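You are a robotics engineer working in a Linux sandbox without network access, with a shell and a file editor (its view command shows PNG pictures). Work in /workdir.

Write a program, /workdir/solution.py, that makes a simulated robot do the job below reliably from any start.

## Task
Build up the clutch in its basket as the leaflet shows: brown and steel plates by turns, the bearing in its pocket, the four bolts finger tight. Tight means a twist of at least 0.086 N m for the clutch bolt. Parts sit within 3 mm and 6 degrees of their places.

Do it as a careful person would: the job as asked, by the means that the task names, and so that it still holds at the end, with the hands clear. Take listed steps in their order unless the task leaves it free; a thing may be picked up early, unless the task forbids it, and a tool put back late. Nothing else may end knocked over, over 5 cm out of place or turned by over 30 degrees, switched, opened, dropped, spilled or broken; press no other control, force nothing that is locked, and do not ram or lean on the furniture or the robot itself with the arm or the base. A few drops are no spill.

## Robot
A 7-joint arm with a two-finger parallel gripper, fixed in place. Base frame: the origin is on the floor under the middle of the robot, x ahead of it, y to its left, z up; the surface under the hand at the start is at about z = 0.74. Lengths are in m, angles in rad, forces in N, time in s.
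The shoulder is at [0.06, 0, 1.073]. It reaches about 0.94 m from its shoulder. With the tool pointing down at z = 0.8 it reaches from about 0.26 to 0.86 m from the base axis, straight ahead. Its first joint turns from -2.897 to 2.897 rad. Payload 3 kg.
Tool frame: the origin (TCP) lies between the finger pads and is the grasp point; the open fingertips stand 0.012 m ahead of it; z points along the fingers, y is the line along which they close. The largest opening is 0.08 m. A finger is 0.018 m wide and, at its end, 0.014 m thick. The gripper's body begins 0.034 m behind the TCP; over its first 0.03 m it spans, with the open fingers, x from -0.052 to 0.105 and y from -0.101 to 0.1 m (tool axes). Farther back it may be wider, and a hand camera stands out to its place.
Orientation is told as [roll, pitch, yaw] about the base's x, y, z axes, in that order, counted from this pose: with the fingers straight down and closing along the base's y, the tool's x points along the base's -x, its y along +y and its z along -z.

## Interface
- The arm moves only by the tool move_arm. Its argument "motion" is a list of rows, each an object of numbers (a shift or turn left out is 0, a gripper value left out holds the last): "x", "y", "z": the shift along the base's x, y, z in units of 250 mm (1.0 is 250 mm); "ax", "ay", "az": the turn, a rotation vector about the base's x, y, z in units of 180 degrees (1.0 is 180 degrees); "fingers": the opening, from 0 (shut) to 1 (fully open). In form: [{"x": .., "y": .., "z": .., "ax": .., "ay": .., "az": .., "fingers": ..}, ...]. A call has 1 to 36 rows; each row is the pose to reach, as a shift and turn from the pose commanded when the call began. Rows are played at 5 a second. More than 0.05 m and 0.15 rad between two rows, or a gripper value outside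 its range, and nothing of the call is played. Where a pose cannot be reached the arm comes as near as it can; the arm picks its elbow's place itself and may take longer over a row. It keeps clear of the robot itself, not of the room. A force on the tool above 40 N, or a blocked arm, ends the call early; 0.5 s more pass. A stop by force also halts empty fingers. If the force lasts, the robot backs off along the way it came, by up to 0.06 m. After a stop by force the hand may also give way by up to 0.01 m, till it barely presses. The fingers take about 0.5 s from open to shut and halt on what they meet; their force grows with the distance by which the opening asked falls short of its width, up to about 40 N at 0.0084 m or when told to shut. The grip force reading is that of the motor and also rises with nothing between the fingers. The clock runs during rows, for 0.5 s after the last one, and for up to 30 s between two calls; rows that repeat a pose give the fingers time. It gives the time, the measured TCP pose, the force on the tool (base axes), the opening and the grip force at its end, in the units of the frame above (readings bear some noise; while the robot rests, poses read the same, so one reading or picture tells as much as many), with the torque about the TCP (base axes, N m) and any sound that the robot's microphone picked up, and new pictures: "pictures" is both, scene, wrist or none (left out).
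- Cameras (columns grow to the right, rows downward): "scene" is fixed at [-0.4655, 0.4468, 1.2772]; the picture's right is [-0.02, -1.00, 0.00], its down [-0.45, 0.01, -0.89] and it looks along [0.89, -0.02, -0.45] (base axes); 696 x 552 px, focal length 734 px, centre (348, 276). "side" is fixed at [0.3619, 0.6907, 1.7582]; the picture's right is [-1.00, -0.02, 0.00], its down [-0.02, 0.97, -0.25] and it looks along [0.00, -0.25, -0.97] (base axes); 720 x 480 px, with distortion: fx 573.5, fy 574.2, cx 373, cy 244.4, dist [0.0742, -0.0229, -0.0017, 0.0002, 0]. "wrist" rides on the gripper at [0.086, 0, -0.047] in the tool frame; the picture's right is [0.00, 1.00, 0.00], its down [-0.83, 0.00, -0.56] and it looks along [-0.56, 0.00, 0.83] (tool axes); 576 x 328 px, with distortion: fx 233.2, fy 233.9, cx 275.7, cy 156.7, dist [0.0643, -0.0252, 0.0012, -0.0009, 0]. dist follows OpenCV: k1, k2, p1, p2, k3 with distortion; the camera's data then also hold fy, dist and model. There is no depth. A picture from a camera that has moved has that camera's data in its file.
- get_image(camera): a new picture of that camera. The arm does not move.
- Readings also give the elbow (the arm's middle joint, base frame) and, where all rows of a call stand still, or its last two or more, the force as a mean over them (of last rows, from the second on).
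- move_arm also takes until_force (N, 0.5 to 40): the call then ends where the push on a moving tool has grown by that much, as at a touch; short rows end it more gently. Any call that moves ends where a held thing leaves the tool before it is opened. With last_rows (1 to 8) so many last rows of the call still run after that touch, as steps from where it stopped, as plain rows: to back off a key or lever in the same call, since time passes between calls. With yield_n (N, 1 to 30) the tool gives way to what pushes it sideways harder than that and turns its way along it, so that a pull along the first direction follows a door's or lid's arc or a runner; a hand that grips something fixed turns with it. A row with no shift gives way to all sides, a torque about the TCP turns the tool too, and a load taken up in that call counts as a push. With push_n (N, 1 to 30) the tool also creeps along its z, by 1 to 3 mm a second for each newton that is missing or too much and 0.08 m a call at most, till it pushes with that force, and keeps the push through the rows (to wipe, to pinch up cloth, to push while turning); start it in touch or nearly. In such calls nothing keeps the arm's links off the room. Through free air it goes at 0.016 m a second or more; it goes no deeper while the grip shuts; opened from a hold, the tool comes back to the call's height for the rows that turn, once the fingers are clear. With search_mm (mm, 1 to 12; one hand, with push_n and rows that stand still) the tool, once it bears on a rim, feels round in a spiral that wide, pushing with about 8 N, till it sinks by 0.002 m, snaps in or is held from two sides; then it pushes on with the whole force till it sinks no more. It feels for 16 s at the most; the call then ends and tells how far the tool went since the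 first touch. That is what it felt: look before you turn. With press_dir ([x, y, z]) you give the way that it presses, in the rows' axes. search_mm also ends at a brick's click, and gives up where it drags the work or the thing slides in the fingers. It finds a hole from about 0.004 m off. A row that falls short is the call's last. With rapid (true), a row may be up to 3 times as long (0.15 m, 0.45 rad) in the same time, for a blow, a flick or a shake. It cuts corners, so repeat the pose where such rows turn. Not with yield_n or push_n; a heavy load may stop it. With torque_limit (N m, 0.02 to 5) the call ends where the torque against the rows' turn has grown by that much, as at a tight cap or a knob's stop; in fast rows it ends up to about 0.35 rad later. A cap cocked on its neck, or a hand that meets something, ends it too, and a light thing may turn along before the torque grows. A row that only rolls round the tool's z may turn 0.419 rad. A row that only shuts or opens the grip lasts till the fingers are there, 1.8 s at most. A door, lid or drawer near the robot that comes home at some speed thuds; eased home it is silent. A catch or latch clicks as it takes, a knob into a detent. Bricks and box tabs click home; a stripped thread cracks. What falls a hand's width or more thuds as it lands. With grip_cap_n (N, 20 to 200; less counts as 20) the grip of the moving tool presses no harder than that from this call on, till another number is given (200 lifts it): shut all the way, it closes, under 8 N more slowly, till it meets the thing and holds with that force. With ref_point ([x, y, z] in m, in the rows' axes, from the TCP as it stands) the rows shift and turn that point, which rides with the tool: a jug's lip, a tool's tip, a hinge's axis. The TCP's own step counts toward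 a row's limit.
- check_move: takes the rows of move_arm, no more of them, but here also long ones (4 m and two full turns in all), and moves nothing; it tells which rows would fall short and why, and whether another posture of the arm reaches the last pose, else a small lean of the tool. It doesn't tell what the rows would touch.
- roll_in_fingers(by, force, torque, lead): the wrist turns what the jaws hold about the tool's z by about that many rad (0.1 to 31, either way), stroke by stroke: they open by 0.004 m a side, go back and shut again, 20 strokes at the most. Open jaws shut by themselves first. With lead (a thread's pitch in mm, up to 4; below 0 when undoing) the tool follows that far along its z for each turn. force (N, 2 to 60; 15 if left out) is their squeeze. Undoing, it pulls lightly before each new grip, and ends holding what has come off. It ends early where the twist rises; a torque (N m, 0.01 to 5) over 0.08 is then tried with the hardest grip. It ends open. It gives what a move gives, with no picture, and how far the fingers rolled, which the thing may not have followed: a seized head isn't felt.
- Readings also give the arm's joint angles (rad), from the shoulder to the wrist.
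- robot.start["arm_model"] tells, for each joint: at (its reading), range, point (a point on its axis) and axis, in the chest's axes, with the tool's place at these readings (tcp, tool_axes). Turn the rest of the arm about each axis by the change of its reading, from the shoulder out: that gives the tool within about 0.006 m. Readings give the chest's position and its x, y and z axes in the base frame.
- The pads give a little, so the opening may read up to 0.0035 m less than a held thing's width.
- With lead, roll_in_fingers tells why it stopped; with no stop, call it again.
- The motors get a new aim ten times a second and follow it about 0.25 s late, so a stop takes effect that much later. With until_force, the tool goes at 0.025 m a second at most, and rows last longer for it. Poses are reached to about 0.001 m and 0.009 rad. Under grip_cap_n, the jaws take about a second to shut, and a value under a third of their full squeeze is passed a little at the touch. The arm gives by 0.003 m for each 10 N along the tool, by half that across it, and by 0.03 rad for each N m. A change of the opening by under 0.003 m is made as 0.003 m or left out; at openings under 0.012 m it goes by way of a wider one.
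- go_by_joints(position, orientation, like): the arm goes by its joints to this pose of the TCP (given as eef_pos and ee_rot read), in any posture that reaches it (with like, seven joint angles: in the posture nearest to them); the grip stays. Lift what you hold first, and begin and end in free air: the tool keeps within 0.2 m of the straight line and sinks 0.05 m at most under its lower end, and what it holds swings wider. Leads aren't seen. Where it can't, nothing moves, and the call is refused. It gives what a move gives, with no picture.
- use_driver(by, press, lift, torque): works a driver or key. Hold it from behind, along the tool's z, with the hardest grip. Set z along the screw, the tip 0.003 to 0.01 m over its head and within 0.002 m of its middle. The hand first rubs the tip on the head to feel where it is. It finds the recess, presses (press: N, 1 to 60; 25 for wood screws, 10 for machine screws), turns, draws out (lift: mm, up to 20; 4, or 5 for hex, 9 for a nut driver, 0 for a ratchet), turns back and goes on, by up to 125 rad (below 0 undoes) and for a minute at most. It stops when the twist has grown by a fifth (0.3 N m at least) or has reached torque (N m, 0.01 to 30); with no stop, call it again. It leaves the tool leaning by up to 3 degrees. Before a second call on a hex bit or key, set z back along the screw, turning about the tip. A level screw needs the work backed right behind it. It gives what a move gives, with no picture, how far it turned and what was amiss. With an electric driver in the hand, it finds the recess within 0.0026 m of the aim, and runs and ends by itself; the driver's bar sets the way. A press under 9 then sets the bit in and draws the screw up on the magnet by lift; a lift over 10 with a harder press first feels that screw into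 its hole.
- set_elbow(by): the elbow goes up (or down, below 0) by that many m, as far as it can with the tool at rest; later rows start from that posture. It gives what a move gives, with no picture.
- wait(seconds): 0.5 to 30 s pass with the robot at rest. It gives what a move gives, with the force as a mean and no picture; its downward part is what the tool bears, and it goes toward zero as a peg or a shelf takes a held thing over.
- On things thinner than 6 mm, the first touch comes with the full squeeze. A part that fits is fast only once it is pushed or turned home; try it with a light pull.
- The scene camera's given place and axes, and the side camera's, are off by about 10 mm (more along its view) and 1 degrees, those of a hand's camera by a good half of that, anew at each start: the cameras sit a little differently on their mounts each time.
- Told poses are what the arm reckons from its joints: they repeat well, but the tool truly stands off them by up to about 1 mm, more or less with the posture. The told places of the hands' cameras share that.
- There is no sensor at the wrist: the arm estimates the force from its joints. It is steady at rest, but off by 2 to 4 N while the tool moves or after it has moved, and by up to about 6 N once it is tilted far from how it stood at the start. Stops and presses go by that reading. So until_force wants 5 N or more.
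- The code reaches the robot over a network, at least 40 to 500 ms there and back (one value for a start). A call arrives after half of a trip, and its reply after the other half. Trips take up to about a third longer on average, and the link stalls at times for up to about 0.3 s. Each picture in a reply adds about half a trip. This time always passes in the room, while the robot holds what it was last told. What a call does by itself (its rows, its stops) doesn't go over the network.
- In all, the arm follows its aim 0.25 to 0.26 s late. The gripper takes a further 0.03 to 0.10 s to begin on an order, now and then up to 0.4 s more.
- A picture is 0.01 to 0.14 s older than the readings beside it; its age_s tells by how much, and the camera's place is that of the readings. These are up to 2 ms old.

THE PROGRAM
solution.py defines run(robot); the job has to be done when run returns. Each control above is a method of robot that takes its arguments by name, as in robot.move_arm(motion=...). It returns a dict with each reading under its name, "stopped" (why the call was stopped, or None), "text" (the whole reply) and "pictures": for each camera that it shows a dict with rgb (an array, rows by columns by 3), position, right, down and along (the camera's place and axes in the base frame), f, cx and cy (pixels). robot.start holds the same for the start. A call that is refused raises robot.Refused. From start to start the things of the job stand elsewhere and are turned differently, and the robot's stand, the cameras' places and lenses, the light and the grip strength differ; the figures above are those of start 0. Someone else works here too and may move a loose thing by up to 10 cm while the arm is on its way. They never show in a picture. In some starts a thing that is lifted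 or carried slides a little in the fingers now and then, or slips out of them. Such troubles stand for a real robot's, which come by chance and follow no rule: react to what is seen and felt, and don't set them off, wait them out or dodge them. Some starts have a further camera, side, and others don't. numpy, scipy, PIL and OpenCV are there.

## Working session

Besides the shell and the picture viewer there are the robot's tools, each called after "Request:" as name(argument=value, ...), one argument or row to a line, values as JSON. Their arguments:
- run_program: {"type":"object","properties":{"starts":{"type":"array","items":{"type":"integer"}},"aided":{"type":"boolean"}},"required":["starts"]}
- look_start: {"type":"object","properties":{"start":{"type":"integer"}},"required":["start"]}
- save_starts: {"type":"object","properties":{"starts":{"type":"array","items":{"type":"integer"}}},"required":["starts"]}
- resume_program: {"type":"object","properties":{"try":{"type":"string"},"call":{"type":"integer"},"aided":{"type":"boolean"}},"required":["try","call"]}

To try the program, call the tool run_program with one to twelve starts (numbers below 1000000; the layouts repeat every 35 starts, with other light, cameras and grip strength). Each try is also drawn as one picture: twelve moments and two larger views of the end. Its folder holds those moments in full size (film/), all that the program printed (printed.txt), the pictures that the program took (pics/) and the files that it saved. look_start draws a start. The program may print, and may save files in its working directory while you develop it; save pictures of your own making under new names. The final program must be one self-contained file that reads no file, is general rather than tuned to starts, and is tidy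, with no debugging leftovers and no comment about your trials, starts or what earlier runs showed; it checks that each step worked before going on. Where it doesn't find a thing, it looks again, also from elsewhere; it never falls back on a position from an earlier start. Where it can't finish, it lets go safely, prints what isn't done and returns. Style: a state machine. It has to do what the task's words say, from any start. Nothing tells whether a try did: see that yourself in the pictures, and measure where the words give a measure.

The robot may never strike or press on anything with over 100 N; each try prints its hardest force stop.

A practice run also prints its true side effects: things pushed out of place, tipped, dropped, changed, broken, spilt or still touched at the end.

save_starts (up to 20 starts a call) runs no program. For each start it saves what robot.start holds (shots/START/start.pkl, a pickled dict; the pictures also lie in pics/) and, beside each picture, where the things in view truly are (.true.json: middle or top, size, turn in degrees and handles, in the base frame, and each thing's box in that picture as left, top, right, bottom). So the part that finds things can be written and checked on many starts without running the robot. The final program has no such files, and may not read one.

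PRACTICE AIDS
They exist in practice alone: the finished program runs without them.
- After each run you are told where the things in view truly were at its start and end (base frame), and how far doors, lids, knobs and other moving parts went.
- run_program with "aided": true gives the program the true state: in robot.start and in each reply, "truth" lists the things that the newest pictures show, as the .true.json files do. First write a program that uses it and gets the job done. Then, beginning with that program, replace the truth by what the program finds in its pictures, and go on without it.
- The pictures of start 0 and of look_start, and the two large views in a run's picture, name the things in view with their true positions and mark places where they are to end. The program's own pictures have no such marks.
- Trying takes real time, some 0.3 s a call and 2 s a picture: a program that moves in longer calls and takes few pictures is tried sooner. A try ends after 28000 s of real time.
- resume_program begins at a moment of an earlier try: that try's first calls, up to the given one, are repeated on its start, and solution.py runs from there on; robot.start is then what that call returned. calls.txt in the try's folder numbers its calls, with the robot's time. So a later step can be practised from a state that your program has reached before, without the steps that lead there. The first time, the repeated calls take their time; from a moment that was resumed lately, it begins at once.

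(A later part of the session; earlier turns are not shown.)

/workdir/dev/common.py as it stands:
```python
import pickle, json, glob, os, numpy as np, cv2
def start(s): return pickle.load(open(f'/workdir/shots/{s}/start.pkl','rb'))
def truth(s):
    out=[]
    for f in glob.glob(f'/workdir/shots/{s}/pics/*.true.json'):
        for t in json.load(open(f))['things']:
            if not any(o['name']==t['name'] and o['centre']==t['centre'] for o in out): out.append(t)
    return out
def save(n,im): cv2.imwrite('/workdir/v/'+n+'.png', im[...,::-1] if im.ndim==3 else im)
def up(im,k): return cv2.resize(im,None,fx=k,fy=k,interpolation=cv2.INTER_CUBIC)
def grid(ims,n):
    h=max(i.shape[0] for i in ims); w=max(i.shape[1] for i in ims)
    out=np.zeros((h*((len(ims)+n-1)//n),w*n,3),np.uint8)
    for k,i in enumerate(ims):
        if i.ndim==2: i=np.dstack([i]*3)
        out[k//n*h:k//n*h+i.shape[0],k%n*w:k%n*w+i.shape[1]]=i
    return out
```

View /workdir/v/g0.png

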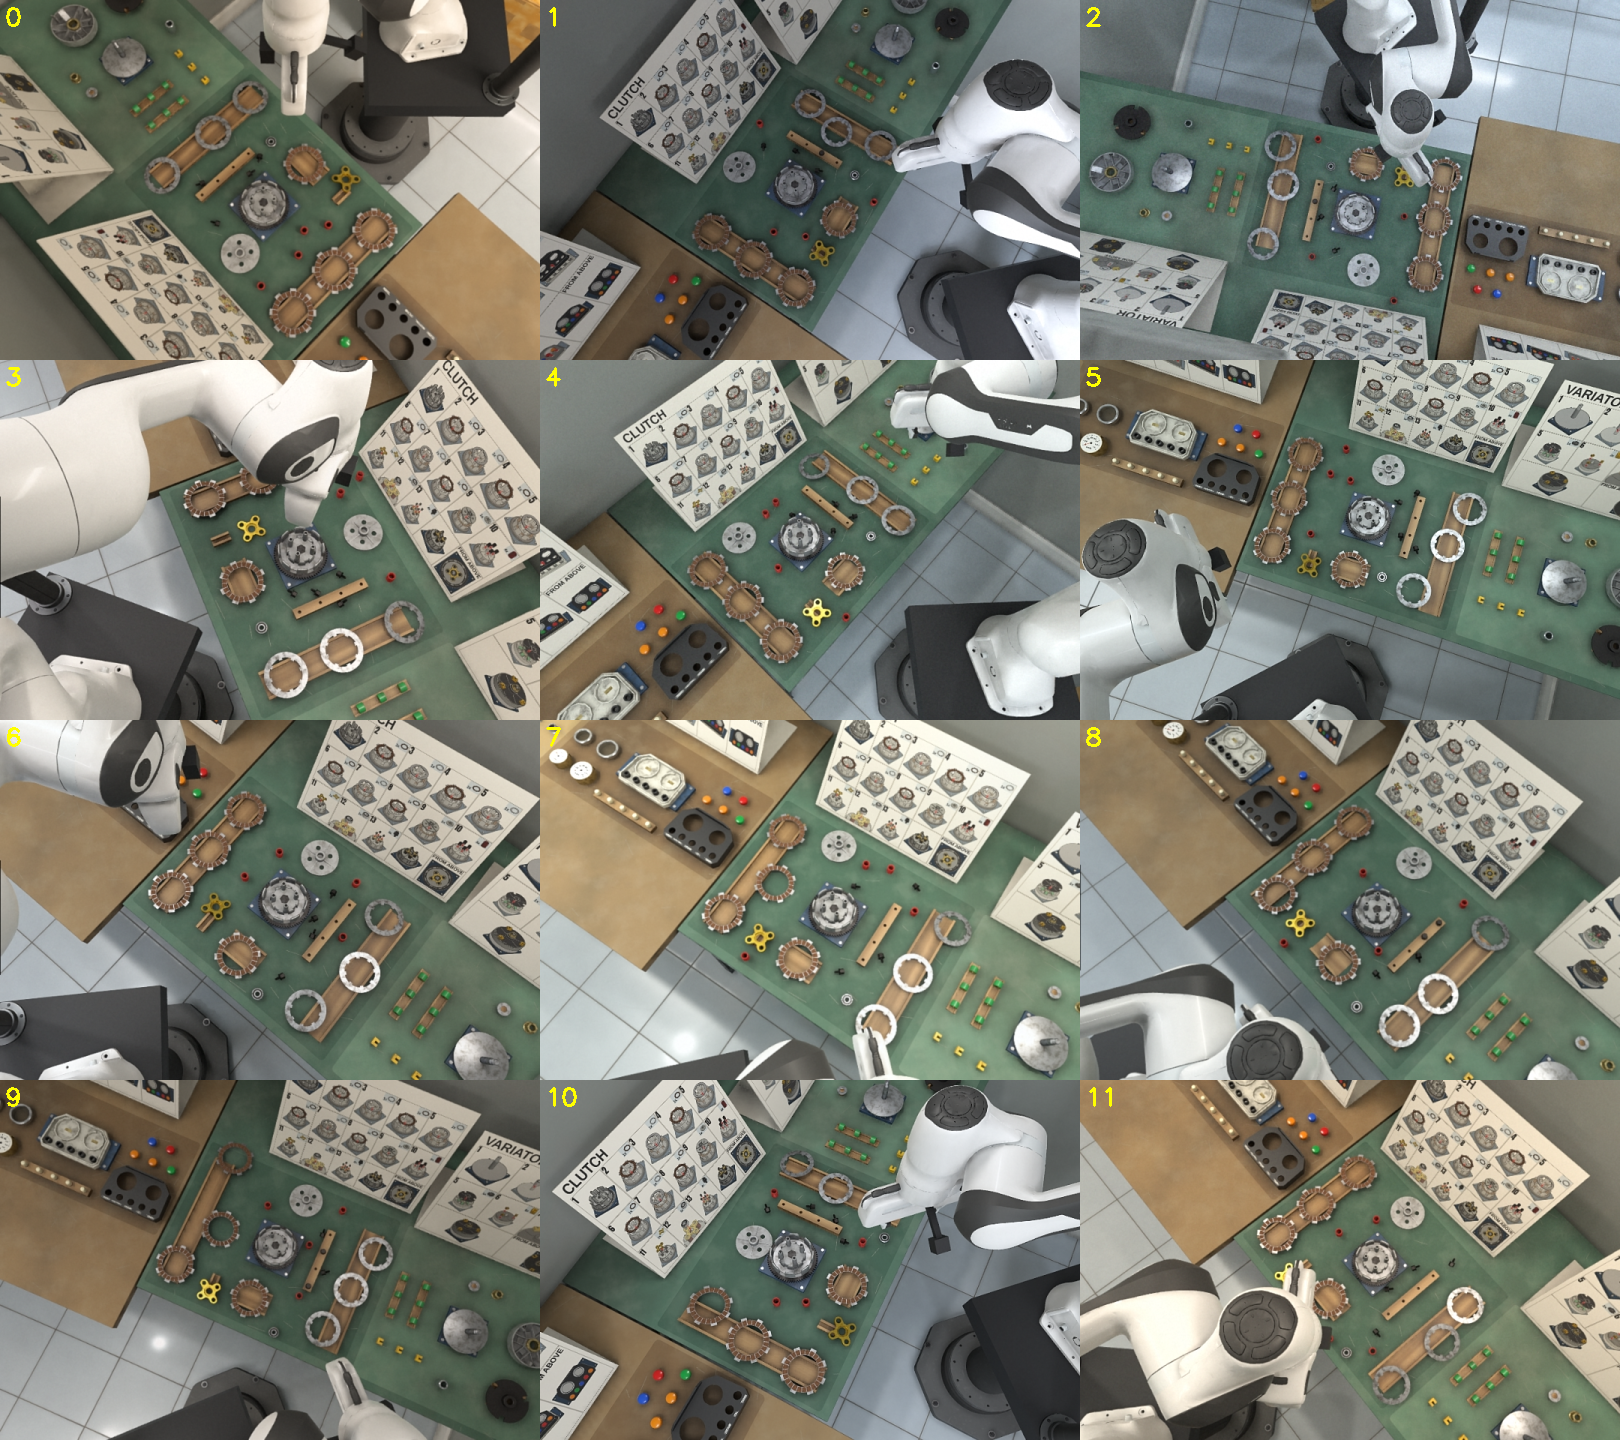

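```bash
cd /workdir/dev; cat > lib0.py <<'E'
import pickle
import numpy as np, cv2
from scipy.spatial.transform import Rotation as Rot
DOWN = np.diag([-1., 1., -1.])
def rv(v): return Rot.from_rotvec(v).as_matrix()
def rz(a): return rv([0, 0, a])
def logr(R): return Rot.from_matrix(R).as_rotvec()
def tool(yaw, lean=0.): return rz(yaw) @ DOWN @ rv([0, lean, 0])
class Arm:
    def __init__(s, robot):
        s.robot = robot; s.log = []; s.take(robot.start)
    def take(s, r):
        s.r = r
        s.p = np.array(r['eef_pos']); s.R = Rot.from_euler('xyz', r['ee_rot']).as_matrix() @ DOWN
        return r
    def go(s, p, R=None, fingers=None, step=0.045, astep=0.14, hold=0, **kw):
        R = s.R if R is None else R
        d = np.array(p) - s.p; w = logr(R @ s.R.T)
        n = max(1, int(np.ceil(max(np.linalg.norm(d) / step, np.linalg.norm(w) / astep))))
        rows = []
        for k in list(range(1, n + 1)) + [n] * hold:
            row = dict(zip(('x', 'y', 'z', 'ax', 'ay', 'az'), map(float, np.r_[d / .25, w / np.pi] * k / n)))
            if fingers is not None: row['fingers'] = fingers / .08
            rows.append(row)
        r = s.take(s.robot.move_arm(motion=rows, **kw))
        print('go', np.round(p, 4), 'err', np.round((s.p - p) * 1e3, 2), np.round(logr(s.R @ R.T) * 1e3, 1), r['stopped'], r['ft_force'], r['gripper_width'], r['t'])
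        return r
    def snap(s, tag, cam='wrist'):
        r = s.robot.get_image(camera=cam)
        pic = dict(r['pictures'][cam]); pic.update(tag=tag, p=s.p, R=s.R, truth=r.get('truth'), q=s.r['joint angles'], w=s.r['gripper_width'])
        s.log.append(pic)
        return r
    def dump(s): pickle.dump(s.log, open('log.pkl', 'wb'))
E
python3 -c "
from common import *
d=start(0); p=d['pictures']['side']
R=np.array([p['right'],p['down'],p['along']])
def hit(u,v,z):
    r=R.T@np.array([(u-p['cx'])/p['f'],(v-p['cy'])/p['f'],1]); return p['position']+r*(z-p['position'][2])/r[2]
print(hit(351,272,.77),hit(320.5,338,.745),hit(406,218.5,.752))
"
cat lib0.py - > ../solution.py <<'E'
def view(a, c, yaw, dist, lean, tag):
    R = tool(yaw, lean)
    along = R @ np.array([-.562, 0, .827])
    a.go(np.array(c) - along * dist - R @ np.array([.086, 0, -.047]), R, hold=1)
    return a.snap(tag)
def run(robot):
    a = Arm(robot)
    B = [0.417, 0.478, 0.77]
    r = view(a, B, 0.8, 0.35, 0.59, 'over')
    print(r['text']); print(r.keys()); print(a.r['text']); print(r.get('truth'))
    for yaw in (0.8, 0.0, -0.8, 0.4, 1.6, 2.4):
        view(a, B, yaw, 0.15, 0, 'basket')
    view(a, B, 0.8, 0.17, 0.0, 'basket')
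    view(a, B, 0.8, 0.15, 0.59, 'basket')
    view(a, B, 0.8, 0.115, 0.59, 'basket')
    view(a, B, 0.8, 0.18, -0.3, 'basket')
    for tag, c in dict(fric=[0.325, 0.377, 0.752], lift=[0.225, 0.413, 0.749], spring=[0.325, 0.541, 0.752], pres=[0.473, 0.595, 0.749], bolt=[0.445, 0.38, 0.748], bear=[0.409, 0.32, 0.745], steel=[0.553, 0.299, 0.751]).items():
        view(a, c, 0.8, 0.17, 0, tag)
        view(a, c, 0.8, 0.125, 0, tag)
        view(a, c, 0.8, 0.16, 0.59, tag)
    view(a, c, 0.8, 0.125, 0.59, tag)
    a.dump()
E
```

```text
[0.40446967 0.4819946  0.77      ] [0.45562233 0.59569138 0.745     ] [0.30713103 0.37608187 0.752     ]
```

Request:
run_program(
  starts=[0],
  aided=true,
)

```text
start 0: the program ran to its end; ended at 65 s after 66 calls; force stops 0; side effects: none; picture: runs/003_start0/film.png
truly, at the start (base frame, m): friction plate middle [0.325, 0.377, 0.752], turned -45.0 degrees; steel plate middle [0.464, 0.203, 0.751], turned -41.0 degrees; friction plate middle [0.161, 0.535, 0.752], turned -45.0 degrees; steel plate middle [0.553, 0.299, 0.751], turned -46.0 degrees; friction plate middle [0.255, 0.629, 0.752], turned -45.0 degrees; steel plate middle [0.67, 0.412, 0.748], turned -46.0 degrees; friction plate middle [0.349, 0.723, 0.752], turned -45.0 degrees; pressure plate middle [0.473, 0.595, 0.749], turned -126.0 degrees; clutch spring middle [0.325, 0.541, 0.752], turned -136.0 degrees; clutch spring middle [0.421, 0.668, 0.752], turned -20.0 degrees; clutch spring middle [0.338, 0.598, 0.752], turned 101.0 degrees; clutch spring middle [0.269, 0.527, 0.752], turned 157.0 degrees; lifter plate middle [0.225, 0.413, 0.749], turned -45.0 degrees; release bearing middle [0.409, 0.32, 0.745], turned -154.0 degrees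; clutch bolt middle [0.436, 0.364, 0.748], turned -98.0 degrees; clutch bolt middle [0.455, 0.4, 0.748], turned 32.0 degrees
truly, at the end (base frame, m): friction plate middle [0.325, 0.377, 0.752], turned -45.0 degrees; steel plate middle [0.464, 0.203, 0.751], turned -41.0 degrees; friction plate middle [0.161, 0.535, 0.752], turned -45.0 degrees; steel plate middle [0.553, 0.299, 0.751], turned -46.0 degrees; friction plate middle [0.255, 0.629, 0.752], turned -45.0 degrees; steel plate middle [0.67, 0.412, 0.748], turned -46.0 degrees; friction plate middle [0.349, 0.723, 0.752], turned -45.0 degrees; pressure plate middle [0.473, 0.595, 0.749], turned -126.0 degrees; clutch spring middle [0.325, 0.541, 0.752], turned -136.0 degrees; clutch spring middle [0.421, 0.668, 0.752], turned -20.0 degrees; clutch spring middle [0.338, 0.598, 0.752], turned 101.0 degrees; clutch spring middle [0.269, 0.527, 0.752], turned 157.0 degrees; lifter plate middle [0.225, 0.413, 0.749], turned -45.0 degrees; release bearing middle [0.409, 0.32, 0.745], turned -154.0 degrees; clutch bolt middle [0.436, 0.364, 0.748], turned -98.0 degrees; clutch bolt middle [0.455, 0.4, 0.748], turned 32.0 degrees
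0.4479 0.5098 0.8331] err [ 0.25 -0.46 -0.18] [ 1.4 -1.4  1. ] None [2.2, 2.2, -0.4] 0.0801 22.3
go [0.448  0.5099 0.7981] err [ 0.58 -0.14  0.32] [ 2.  -0.8  0.4] None [2.0, 2.5, 1.1] 0.0801 23.6
go [0.3859 0.446  0.8628] err [-0.44  0.28  0.07] [-2.2  2.1  1. ] None [1.7, 0.3, -1.6] 0.0801 26.0
go [0.3184 0.3702 0.8456] err [ 0.05 -0.56 -0.19] [ 0.  0. -6.] None [1.8, 0.0, -0.9] 0.0801 27.6
go [0.336  0.3883 0.8084] err [ 0.13  0.2  -0.07] [ 1.4 -1.4  3. ] None [1.2, 1.5, -1.2] 0.0801 29.1
go [0.3558 0.4087 0.8251] err [-0.2  -0.02  0.62] [-5.   4.9 -2. ] None [1.0, 3.1, -0.3] 0.0801 31.1
go [0.2184 0.4062 0.8426] err [-0.25  0.04 -0.49] [ 5. -2.  3.] None [1.9, 0.1, -0.7] 0.0801 33.2
go [0.236  0.4243 0.8054] err [ 0.03 -0.2  -0.07] [-4.9 -2.2 -6. ] None [1.4, 0.6, -1.1] 0.0801 34.5
go [0.2558 0.4447 0.8221] err [ 0.8  -0.42  0.52] [5.2 5.4 1. ] None [0.4, 3.2, -0.7] 0.0801 36.5
go [0.3184 0.5342 0.8456] err [-0.15  0.94 -0.29] [-2.1 -2.2 -1. ] None [1.8, 0.7, -1.1] 0.0801 38.5
go [0.336  0.5523 0.8084] err [ 0.43 -0.4  -0.27] [-2.8 -1.5 -1. ] None [2.4, 0.4, -1.0] 0.0801 39.7
go [0.3558 0.5727 0.8251] err [-0.9   0.08 -0.38] [1.2 1.2 1.9] None [2.6, 2.9, -1.1] 0.0801 41.7
go [0.4664 0.5882 0.8426] err [ 0.65 -0.46  0.31] [0. 0. 1.] None [1.7, 1.0, -1.1] 0.0801 43.8
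go [0.484  0.6063 0.8054] err [-0.47  0.7  -0.27] [0. 0. 3.] None [0.7, -0.6, -1.7] 0.0801 45.2
go [0.5038 0.6267 0.8221] err [-11.2  -12.02  -9.38] [ 240.2 -232.1   -6.8] None [1.6, 2.3, -0.9] 0.0801 46.7
go [0.4384 0.3732 0.8416] err [-0.65 -0.26  0.61] [-2.1 -2.2  5. ] None [1.3, 1.3, -1.2] 0.0801 49.5
go [0.456  0.3913 0.8044] err [ 0.23  0.5  -0.67] [ 1.4  4.3 -4. ] None [1.6, 0.4, -0.3] 0.0801 50.9
go [0.4758 0.4117 0.8211] err [ 0.1  -0.02  0.42] [-2.6 -5.6  1.9] None [1.6, 2.4, -0.9] 0.0801 52.9
go [0.4024 0.3132 0.8386] err [0.05 0.24 0.41] [ 7.8 -2.   1. ] None [2.3, 0.6, -1.6] 0.0801 55.0
go [0.42   0.3313 0.8014] err [ 0.43 -0.2  -1.07] [-6.4  3.4  3. ] None [1.7, 0.9, -0.1] 0.0801 56.4
go [0.4398 0.3517 0.8181] err [-0.6   0.38  1.62] [ 1.2  1.2 -2.1] None [0.6, 2.7, -0.9] 0.0801 58.4
go [0.5464 0.2922 0.8446] err [ 0.15 -0.46 -0.89] [-0.7 -2.1  1. ] None [1.7, 0.0, -1.4] 0.0801 60.4
go [0.564  0.3103 0.8074] err [0.13 0.4  0.43] [-1.4 -1.4  1. ] None [2.3, -1.3, -1.4] 0.0801 61.6
go [0.5838 0.3307 0.8241] err [-0.1   0.08 -0.28] [ 2.3 -3.4 -5.4] None [0.6, 2.8, -0.4] 0.0801 63.6
go [0.584  0.3309 0.7891] err [-0.37 -0.69 -0.48] [-7.6  5.1  4.1] None [0.5, 2.1, 0.3] 0.0801 64.8
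```

```bash
cd /workdir/dev; ls ../runs/003_start0 ../runs/003_start0/pics | head -30; head -c 2500 ../runs/003_start0/printed.txt; echo; grep '^go' ../runs/003_start0/printed.txt | head -9; head -5 ../runs/003_start0/calls.txt; python3 -c "
from common import *
L=pickle.load(open('../runs/003_start0/log.pkl','rb'))
save('a',grid([up(L[i]['rgb'],1.6) for i in (0,1,2,8,9,10)],2))
"
```

```text
../runs/003_start0:
calls.txt
film
film.png
log.pkl
pics
printed.txt
solution.py

../runs/003_start0/pics:
000_scene.json
000_scene.png
000_side.json
000_side.png
000_wrist.json
000_wrist.png
002_wrist.json
002_wrist.png
004_wrist.json
004_wrist.png
007_wrist.json
007_wrist.png
009_wrist.json
009_wrist.png
012_wrist.json
012_wrist.png
014_wrist.json
014_wrist.png
017_wrist.json
017_wrist.png
go [0.4469 0.5088 1.0331] err [ 0.21 -0.28 -0.35] [5.5 2.8 0.1] None [1.3, 2.8, -1.0] 0.0801 2.5
taken
dict_keys(['stopped', 'text', 'taken', 'truth', 'pictures'])
t: 2.5
eef_pos: [0.4471, 0.5085, 1.0327]
ee_rot: [0.007, 0.588, 0.804]
ft_force: [1.3, 2.8, -1.0]
ft_torque: [-0.51, 0.05, -0.1]
gripper_width: 0.0801
grasp_force: 0.0
joint angles: [0.859, 0.824, 0.075, 0.894, 0.021, 2.011, 0.127]
elbow: [0.244, 0.222, 1.2272]
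joints allow a turn about the tool's z of: [2.094, -4.014]
chest position: [0.0, -0.0, 1.0731]
chest axes: [[1.0, 0.0, 0.0], [0.0, 1.0, 0.0], [0.0, 0.0, 1.0]]
[{'name': 'friction plate', 'centre': [0.325, 0.377, 0.752], 'size': [0.103, 0.103, 0.003], 'yaw': -45.0, 'tilt': 0, 'foot_top_z': [0.75, 0.753]}, {'name': 'steel plate', 'centre': [0.464, 0.203, 0.751], 'size': [0.09, 0.09, 0.002], 'yaw': -41.0, 'tilt': 0, 'foot_top_z': [0.75, 0.752]}, {'name': 'friction plate', 'centre': [0.161, 0.535, 0.752], 'size': [0.103, 0.103, 0.003], 'yaw': -45.0, 'tilt': 0, 'foot_top_z': [0.75, 0.753]}, {'name': 'steel plate', 'centre': [0.553, 0.299, 0.751], 'size': [0.09, 0.09, 0.002], 'yaw': -46.0, 'tilt': 0, 'foot_top_z': [0.75, 0.752]}, {'name': 'friction plate', 'centre': [0.255, 0.629, 0.752], 'size': [0.103, 0.103, 0.003], 'yaw': -45.0, 'tilt': 0, 'foot_top_z': [0.75, 0.753]}, {'name': 'steel plate', 'centre': [0.67, 0.412, 0.748], 'size': [0.09, 0.09, 0.002], 'yaw': -46.0, 'tilt': 9, 'foot_top_z': [0.74, 0.756]}, {'name': 'friction plate', 'centre': [0.349, 0.723, 0.752], 'size': [0.103, 0.103, 0.003], 'yaw': -45.0, 'tilt': 0, 'foot_top_z': [0.75, 0.753]}, {'name': 'pressure plate', 'centre': [0.473, 0.595, 0.749], 'size': [0.09, 0.09, 0.019], 'yaw': -126.0, 'tilt': 0, 'foot_top_z': [0.74, 0.759]}, {'name': 'clutch spring', 'centre': [0.325, 0.541, 0.752], 'size': [0.017, 0.017, 0.024], 'yaw': -136.0, 'tilt': 0, 'foot_top_z': [0.74, 0.764]}, {'name': 'clutch spring', 'centre': [0.421, 0.668, 0.752], 'size': [0.017, 0.017, 0.024], 'yaw': -20.0, 'tilt': 0, 'foot_top_z': [0.74, 0.764]}, {'name': 'clutch spring', 'centre': [0.338, 0.598, 0.752], 'size': [0.017, 0.017, 0.024], 'yaw': 101.0, 'tilt': 0, 'foot_top_z': [0.74, 0.764]}, {'name': 'clutch spring', 'centre': [0.269, 0.527, 0.752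], 'size': [0.017, 0.017, 0.024], 'yaw': 157.0, 'tilt': 0, 'foot_top_z': [0.74, 0.764]}, {'name': 'lifter plate', 'centre': [0.225, 0.413, 0.749], 'size': [0.054, 0.054, 0.006], 'yaw': -45.0, 'tilt': 12, 'foot_top_z': [0.739, 0.76]}, {'name': 'release bearing', 'centre':
go [0.4469 0.5088 1.0331] err [ 0.21 -0.28 -0.35] [5.5 2.8 0.1] None [1.3, 2.8, -1.0] 0.0801 2.5
go [0.4182 0.4792 0.847 ] err [-0.18  0.48  1.15] [-4.9 -2.2 -1. ] None [2.6, 0.3, -1.0] 0.0801 4.5
go [0.4187 0.478  0.847 ] err [-0.2  -0.7  -0.75] [ 0.  3. -7.] None [1.8, 1.0, -0.1] 0.0801 6.8
go [0.4182 0.4768 0.847 ] err [ 0.02  1.02 -0.35] [ 0.7 -3.5  1. ] None [1.5, 0.4, -2.2] 0.0801 9.0
go [0.4186 0.4787 0.847 ] err [ 0.83 -0.46 -0.15] [-5.6  3.   3. ] None [1.0, 0.4, -1.0] 0.0801 11.8
go [0.417  0.4797 0.847 ] err [-0.05  0.3  -0.05] [ 7.1 -1.8 -1. ] None [1.7, 0.4, -0.5] 0.0801 14.6
go [0.4157 0.4791 0.847 ] err [-0.45 -0.15 -0.25] [-5.   0.5  2. ] None [1.2, -0.3, -0.8] 0.0801 16.8
go [0.4104 0.4712 0.8636] err [-0.55  0.54  0.51] [ 1.4 -1.4  0. ] None [1.7, 1.1, -1.8] 0.0801 20.2
go [0.4479 0.5098 0.8331] err [ 0.25 -0.46 -0.18] [ 1.4 -1.4  1. ] None [2.2, 2.2, -0.4] 0.0801 22.3
1 2.5 s move_arm
2 2.6 s get_image
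3 4.5 s move_arm
4 4.7 s get_image
5 6.8 s move_arm
```

View /workdir/v/a.png

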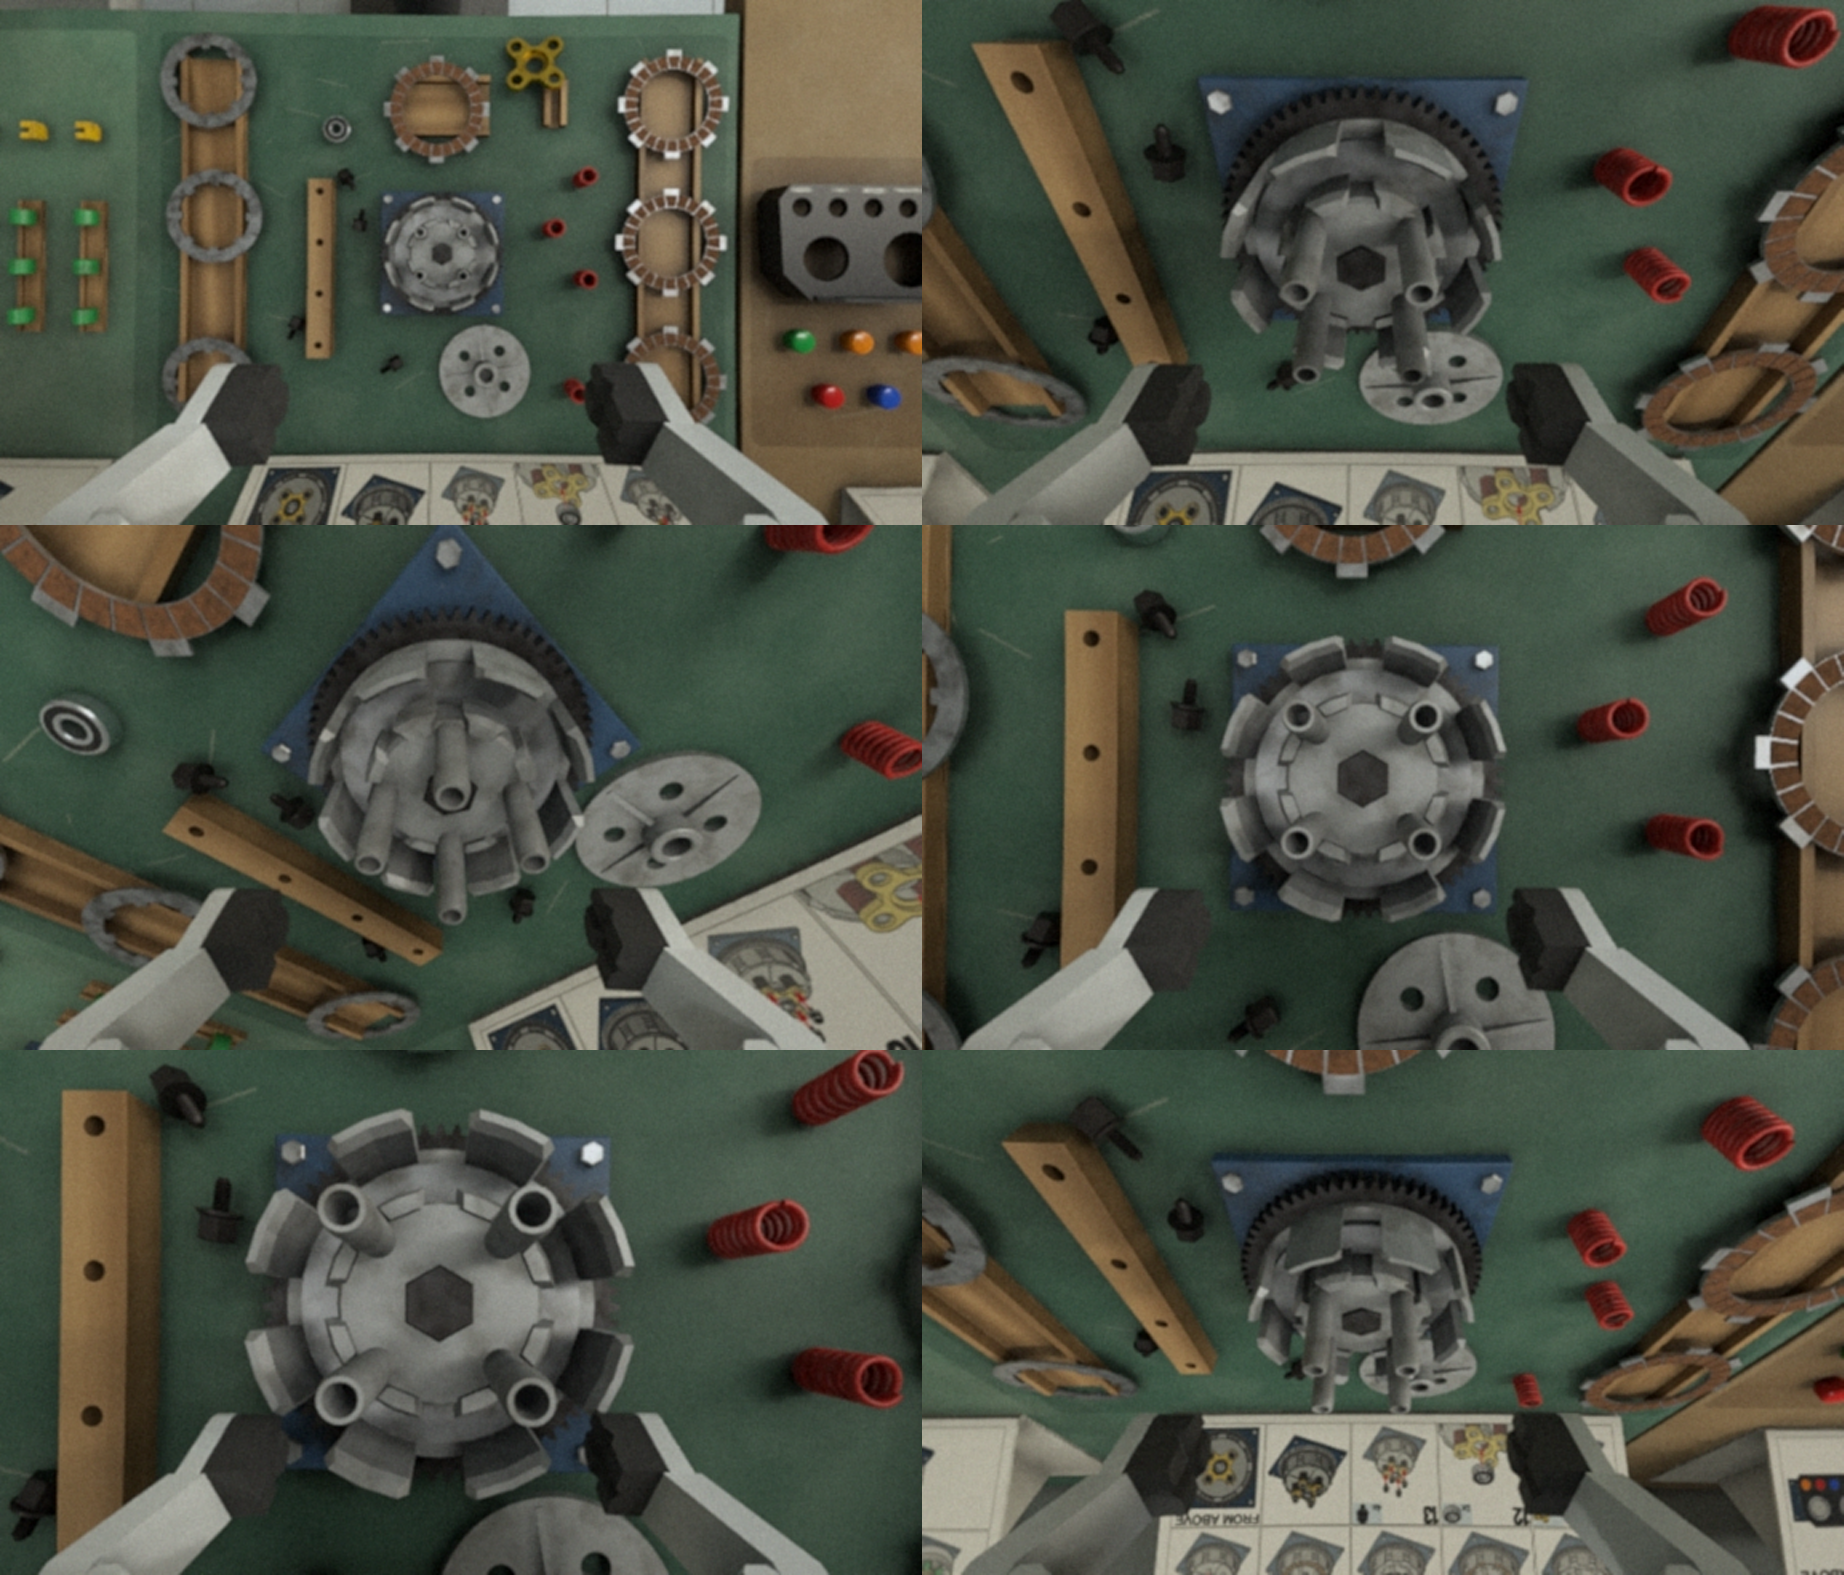

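```bash
cd /workdir/dev; python3 -c "
from common import *
L=pickle.load(open('../runs/003_start0/log.pkl','rb'))
def crop(i,w,cx=276,cy=157): return up(L[i]['rgb'][max(0,cy-w):cy+w,cx-w:cx+w],225/w)
save('a',grid([crop(12,112),crop(13,90),crop(15,70),crop(16,56),crop(18,40),crop(21,100),crop(24,75),crop(27,40),crop(30,100),crop(32,100),crop(9,35,137,100),crop(8,30,165,113)],4))
"
```

```text
(no output)
```

View /workdir/v/a.png

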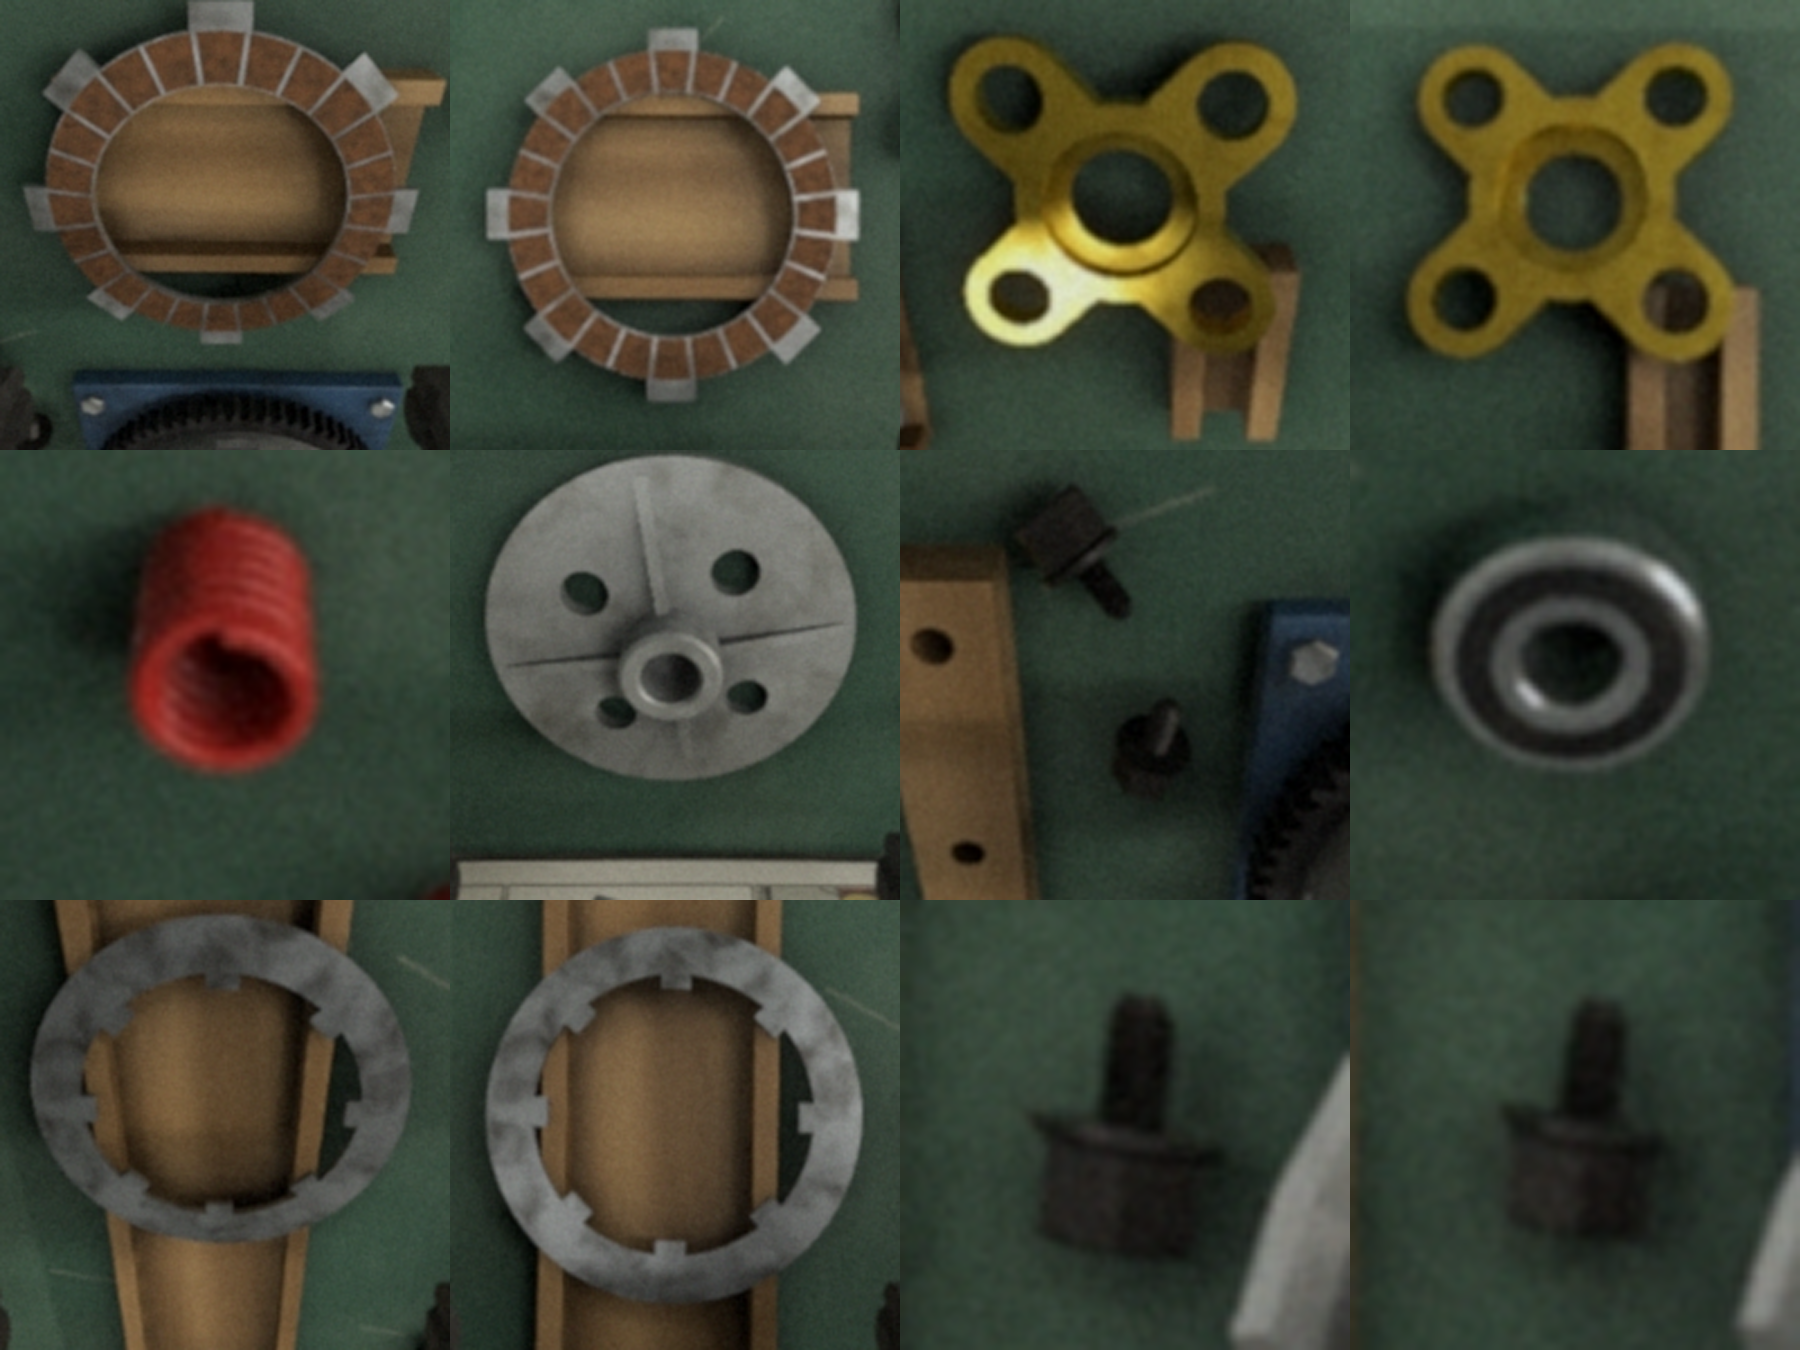

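```bash
cd /workdir/dev; python3 -c "
from common import *
from lib0 import *
ims=[]
for s in range(12):
    d=start(s); p=d['pictures']['wrist']; R=Rot.from_euler('xyz', d['ee_rot']).as_matrix() @ DOWN
    print(s,np.round(R.T@(p['position']-d['eef_pos']),4),np.round(R.T@p['along'],4),np.round(R.T@p['right'],4),p['f'],p['fy'],p['cx'],p['cy'],p['dist'])
    ims.append(p['rgb'])
save('a',grid(ims,3))
"
```

```text
0 [ 0.0865  0.0004 -0.0477] [-5.620e-01  1.000e-04  8.271e-01] [-1.1e-03  1.0e+00 -7.0e-04] 233.2 233.9 275.7 156.7 [ 0.0643 -0.0252  0.0012 -0.0009  0.    ]
1 [ 0.0863  0.0005 -0.0479] [-0.5614 -0.0014  0.8276] [-5.0e-04  1.0e+00  1.4e-03] 233.2 233.9 275.7 156.7 [ 0.0643 -0.0252  0.0012 -0.0009  0.    ]
2 [ 0.0856 -0.0009 -0.048 ] [-5.617e-01  1.000e-04  8.273e-01] [7.e-04 1.e+00 3.e-04] 233.2 233.9 275.7 156.7 [ 0.0643 -0.0252  0.0012 -0.0009  0.    ]
3 [ 0.0865  0.0006 -0.0478] [-5.621e-01 -7.000e-04  8.271e-01] [-2.e-04  1.e+00  7.e-04] 233.2 233.9 275.7 156.7 [ 0.0643 -0.0252  0.0012 -0.0009  0.    ]
4 [ 0.086  -0.0008 -0.0481] [-0.5613 -0.001   0.8277] [-5.e-04  1.e+00  9.e-04] 233.2 233.9 275.7 156.7 [ 0.0643 -0.0252  0.0012 -0.0009  0.    ]
5 [ 0.0866  0.0006 -0.048 ] [-0.5616  0.0011  0.8274] [ 6.e-04  1.e+00 -8.e-04] 233.2 233.9 275.7 156.7 [ 0.0643 -0.0252  0.0012 -0.0009  0.    ]
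6 [ 0.0859  0.0009 -0.0481] [-5.623e-01 -1.000e-04  8.269e-01] [1.e-04 1.e+00 3.e-04] 233.2 233.9 275.7 156.7 [ 0.0643 -0.0252  0.0012 -0.0009  0.    ]
7 [ 0.0849 -0.0005 -0.0482] [-0.5628 -0.001   0.8266] [0.     1.     0.0012] 233.2 233.9 275.7 156.7 [ 0.0643 -0.0252  0.0012 -0.0009  0.    ]
8 [ 0.0853 -0.0003 -0.048 ] [-0.5632  0.0016  0.8264] [ 8.0e-04  1.0e+00 -1.4e-03] 233.2 233.9 275.7 156.7 [ 0.0643 -0.0252  0.0012 -0.0009  0.    ]
9 [ 0.0851  0.0007 -0.0482] [-5.613e-01  6.000e-04  8.276e-01] [ 3.e-04  1.e+00 -5.e-04] 233.2 233.9 275.7 156.7 [ 0.0643 -0.0252  0.0012 -0.0009  0.    ]
10 [ 0.0859  0.0007 -0.0478] [-0.5631  0.0021  0.8264] [ 0.0014  1.     -0.0017] 233.2 233.9 275.7 156.7 [ 0.0643 -0.0252  0.0012 -0.0009  0.    ]
11 [ 0.0856  0.001  -0.0478] [-5.633e-01  2.000e-04  8.262e-01] [2.e-04 1.e+00 0.e+00] 233.2 233.9 275.7 156.7 [ 0.0643 -0.0252  0.0012 -0.0009  0.    ]
```

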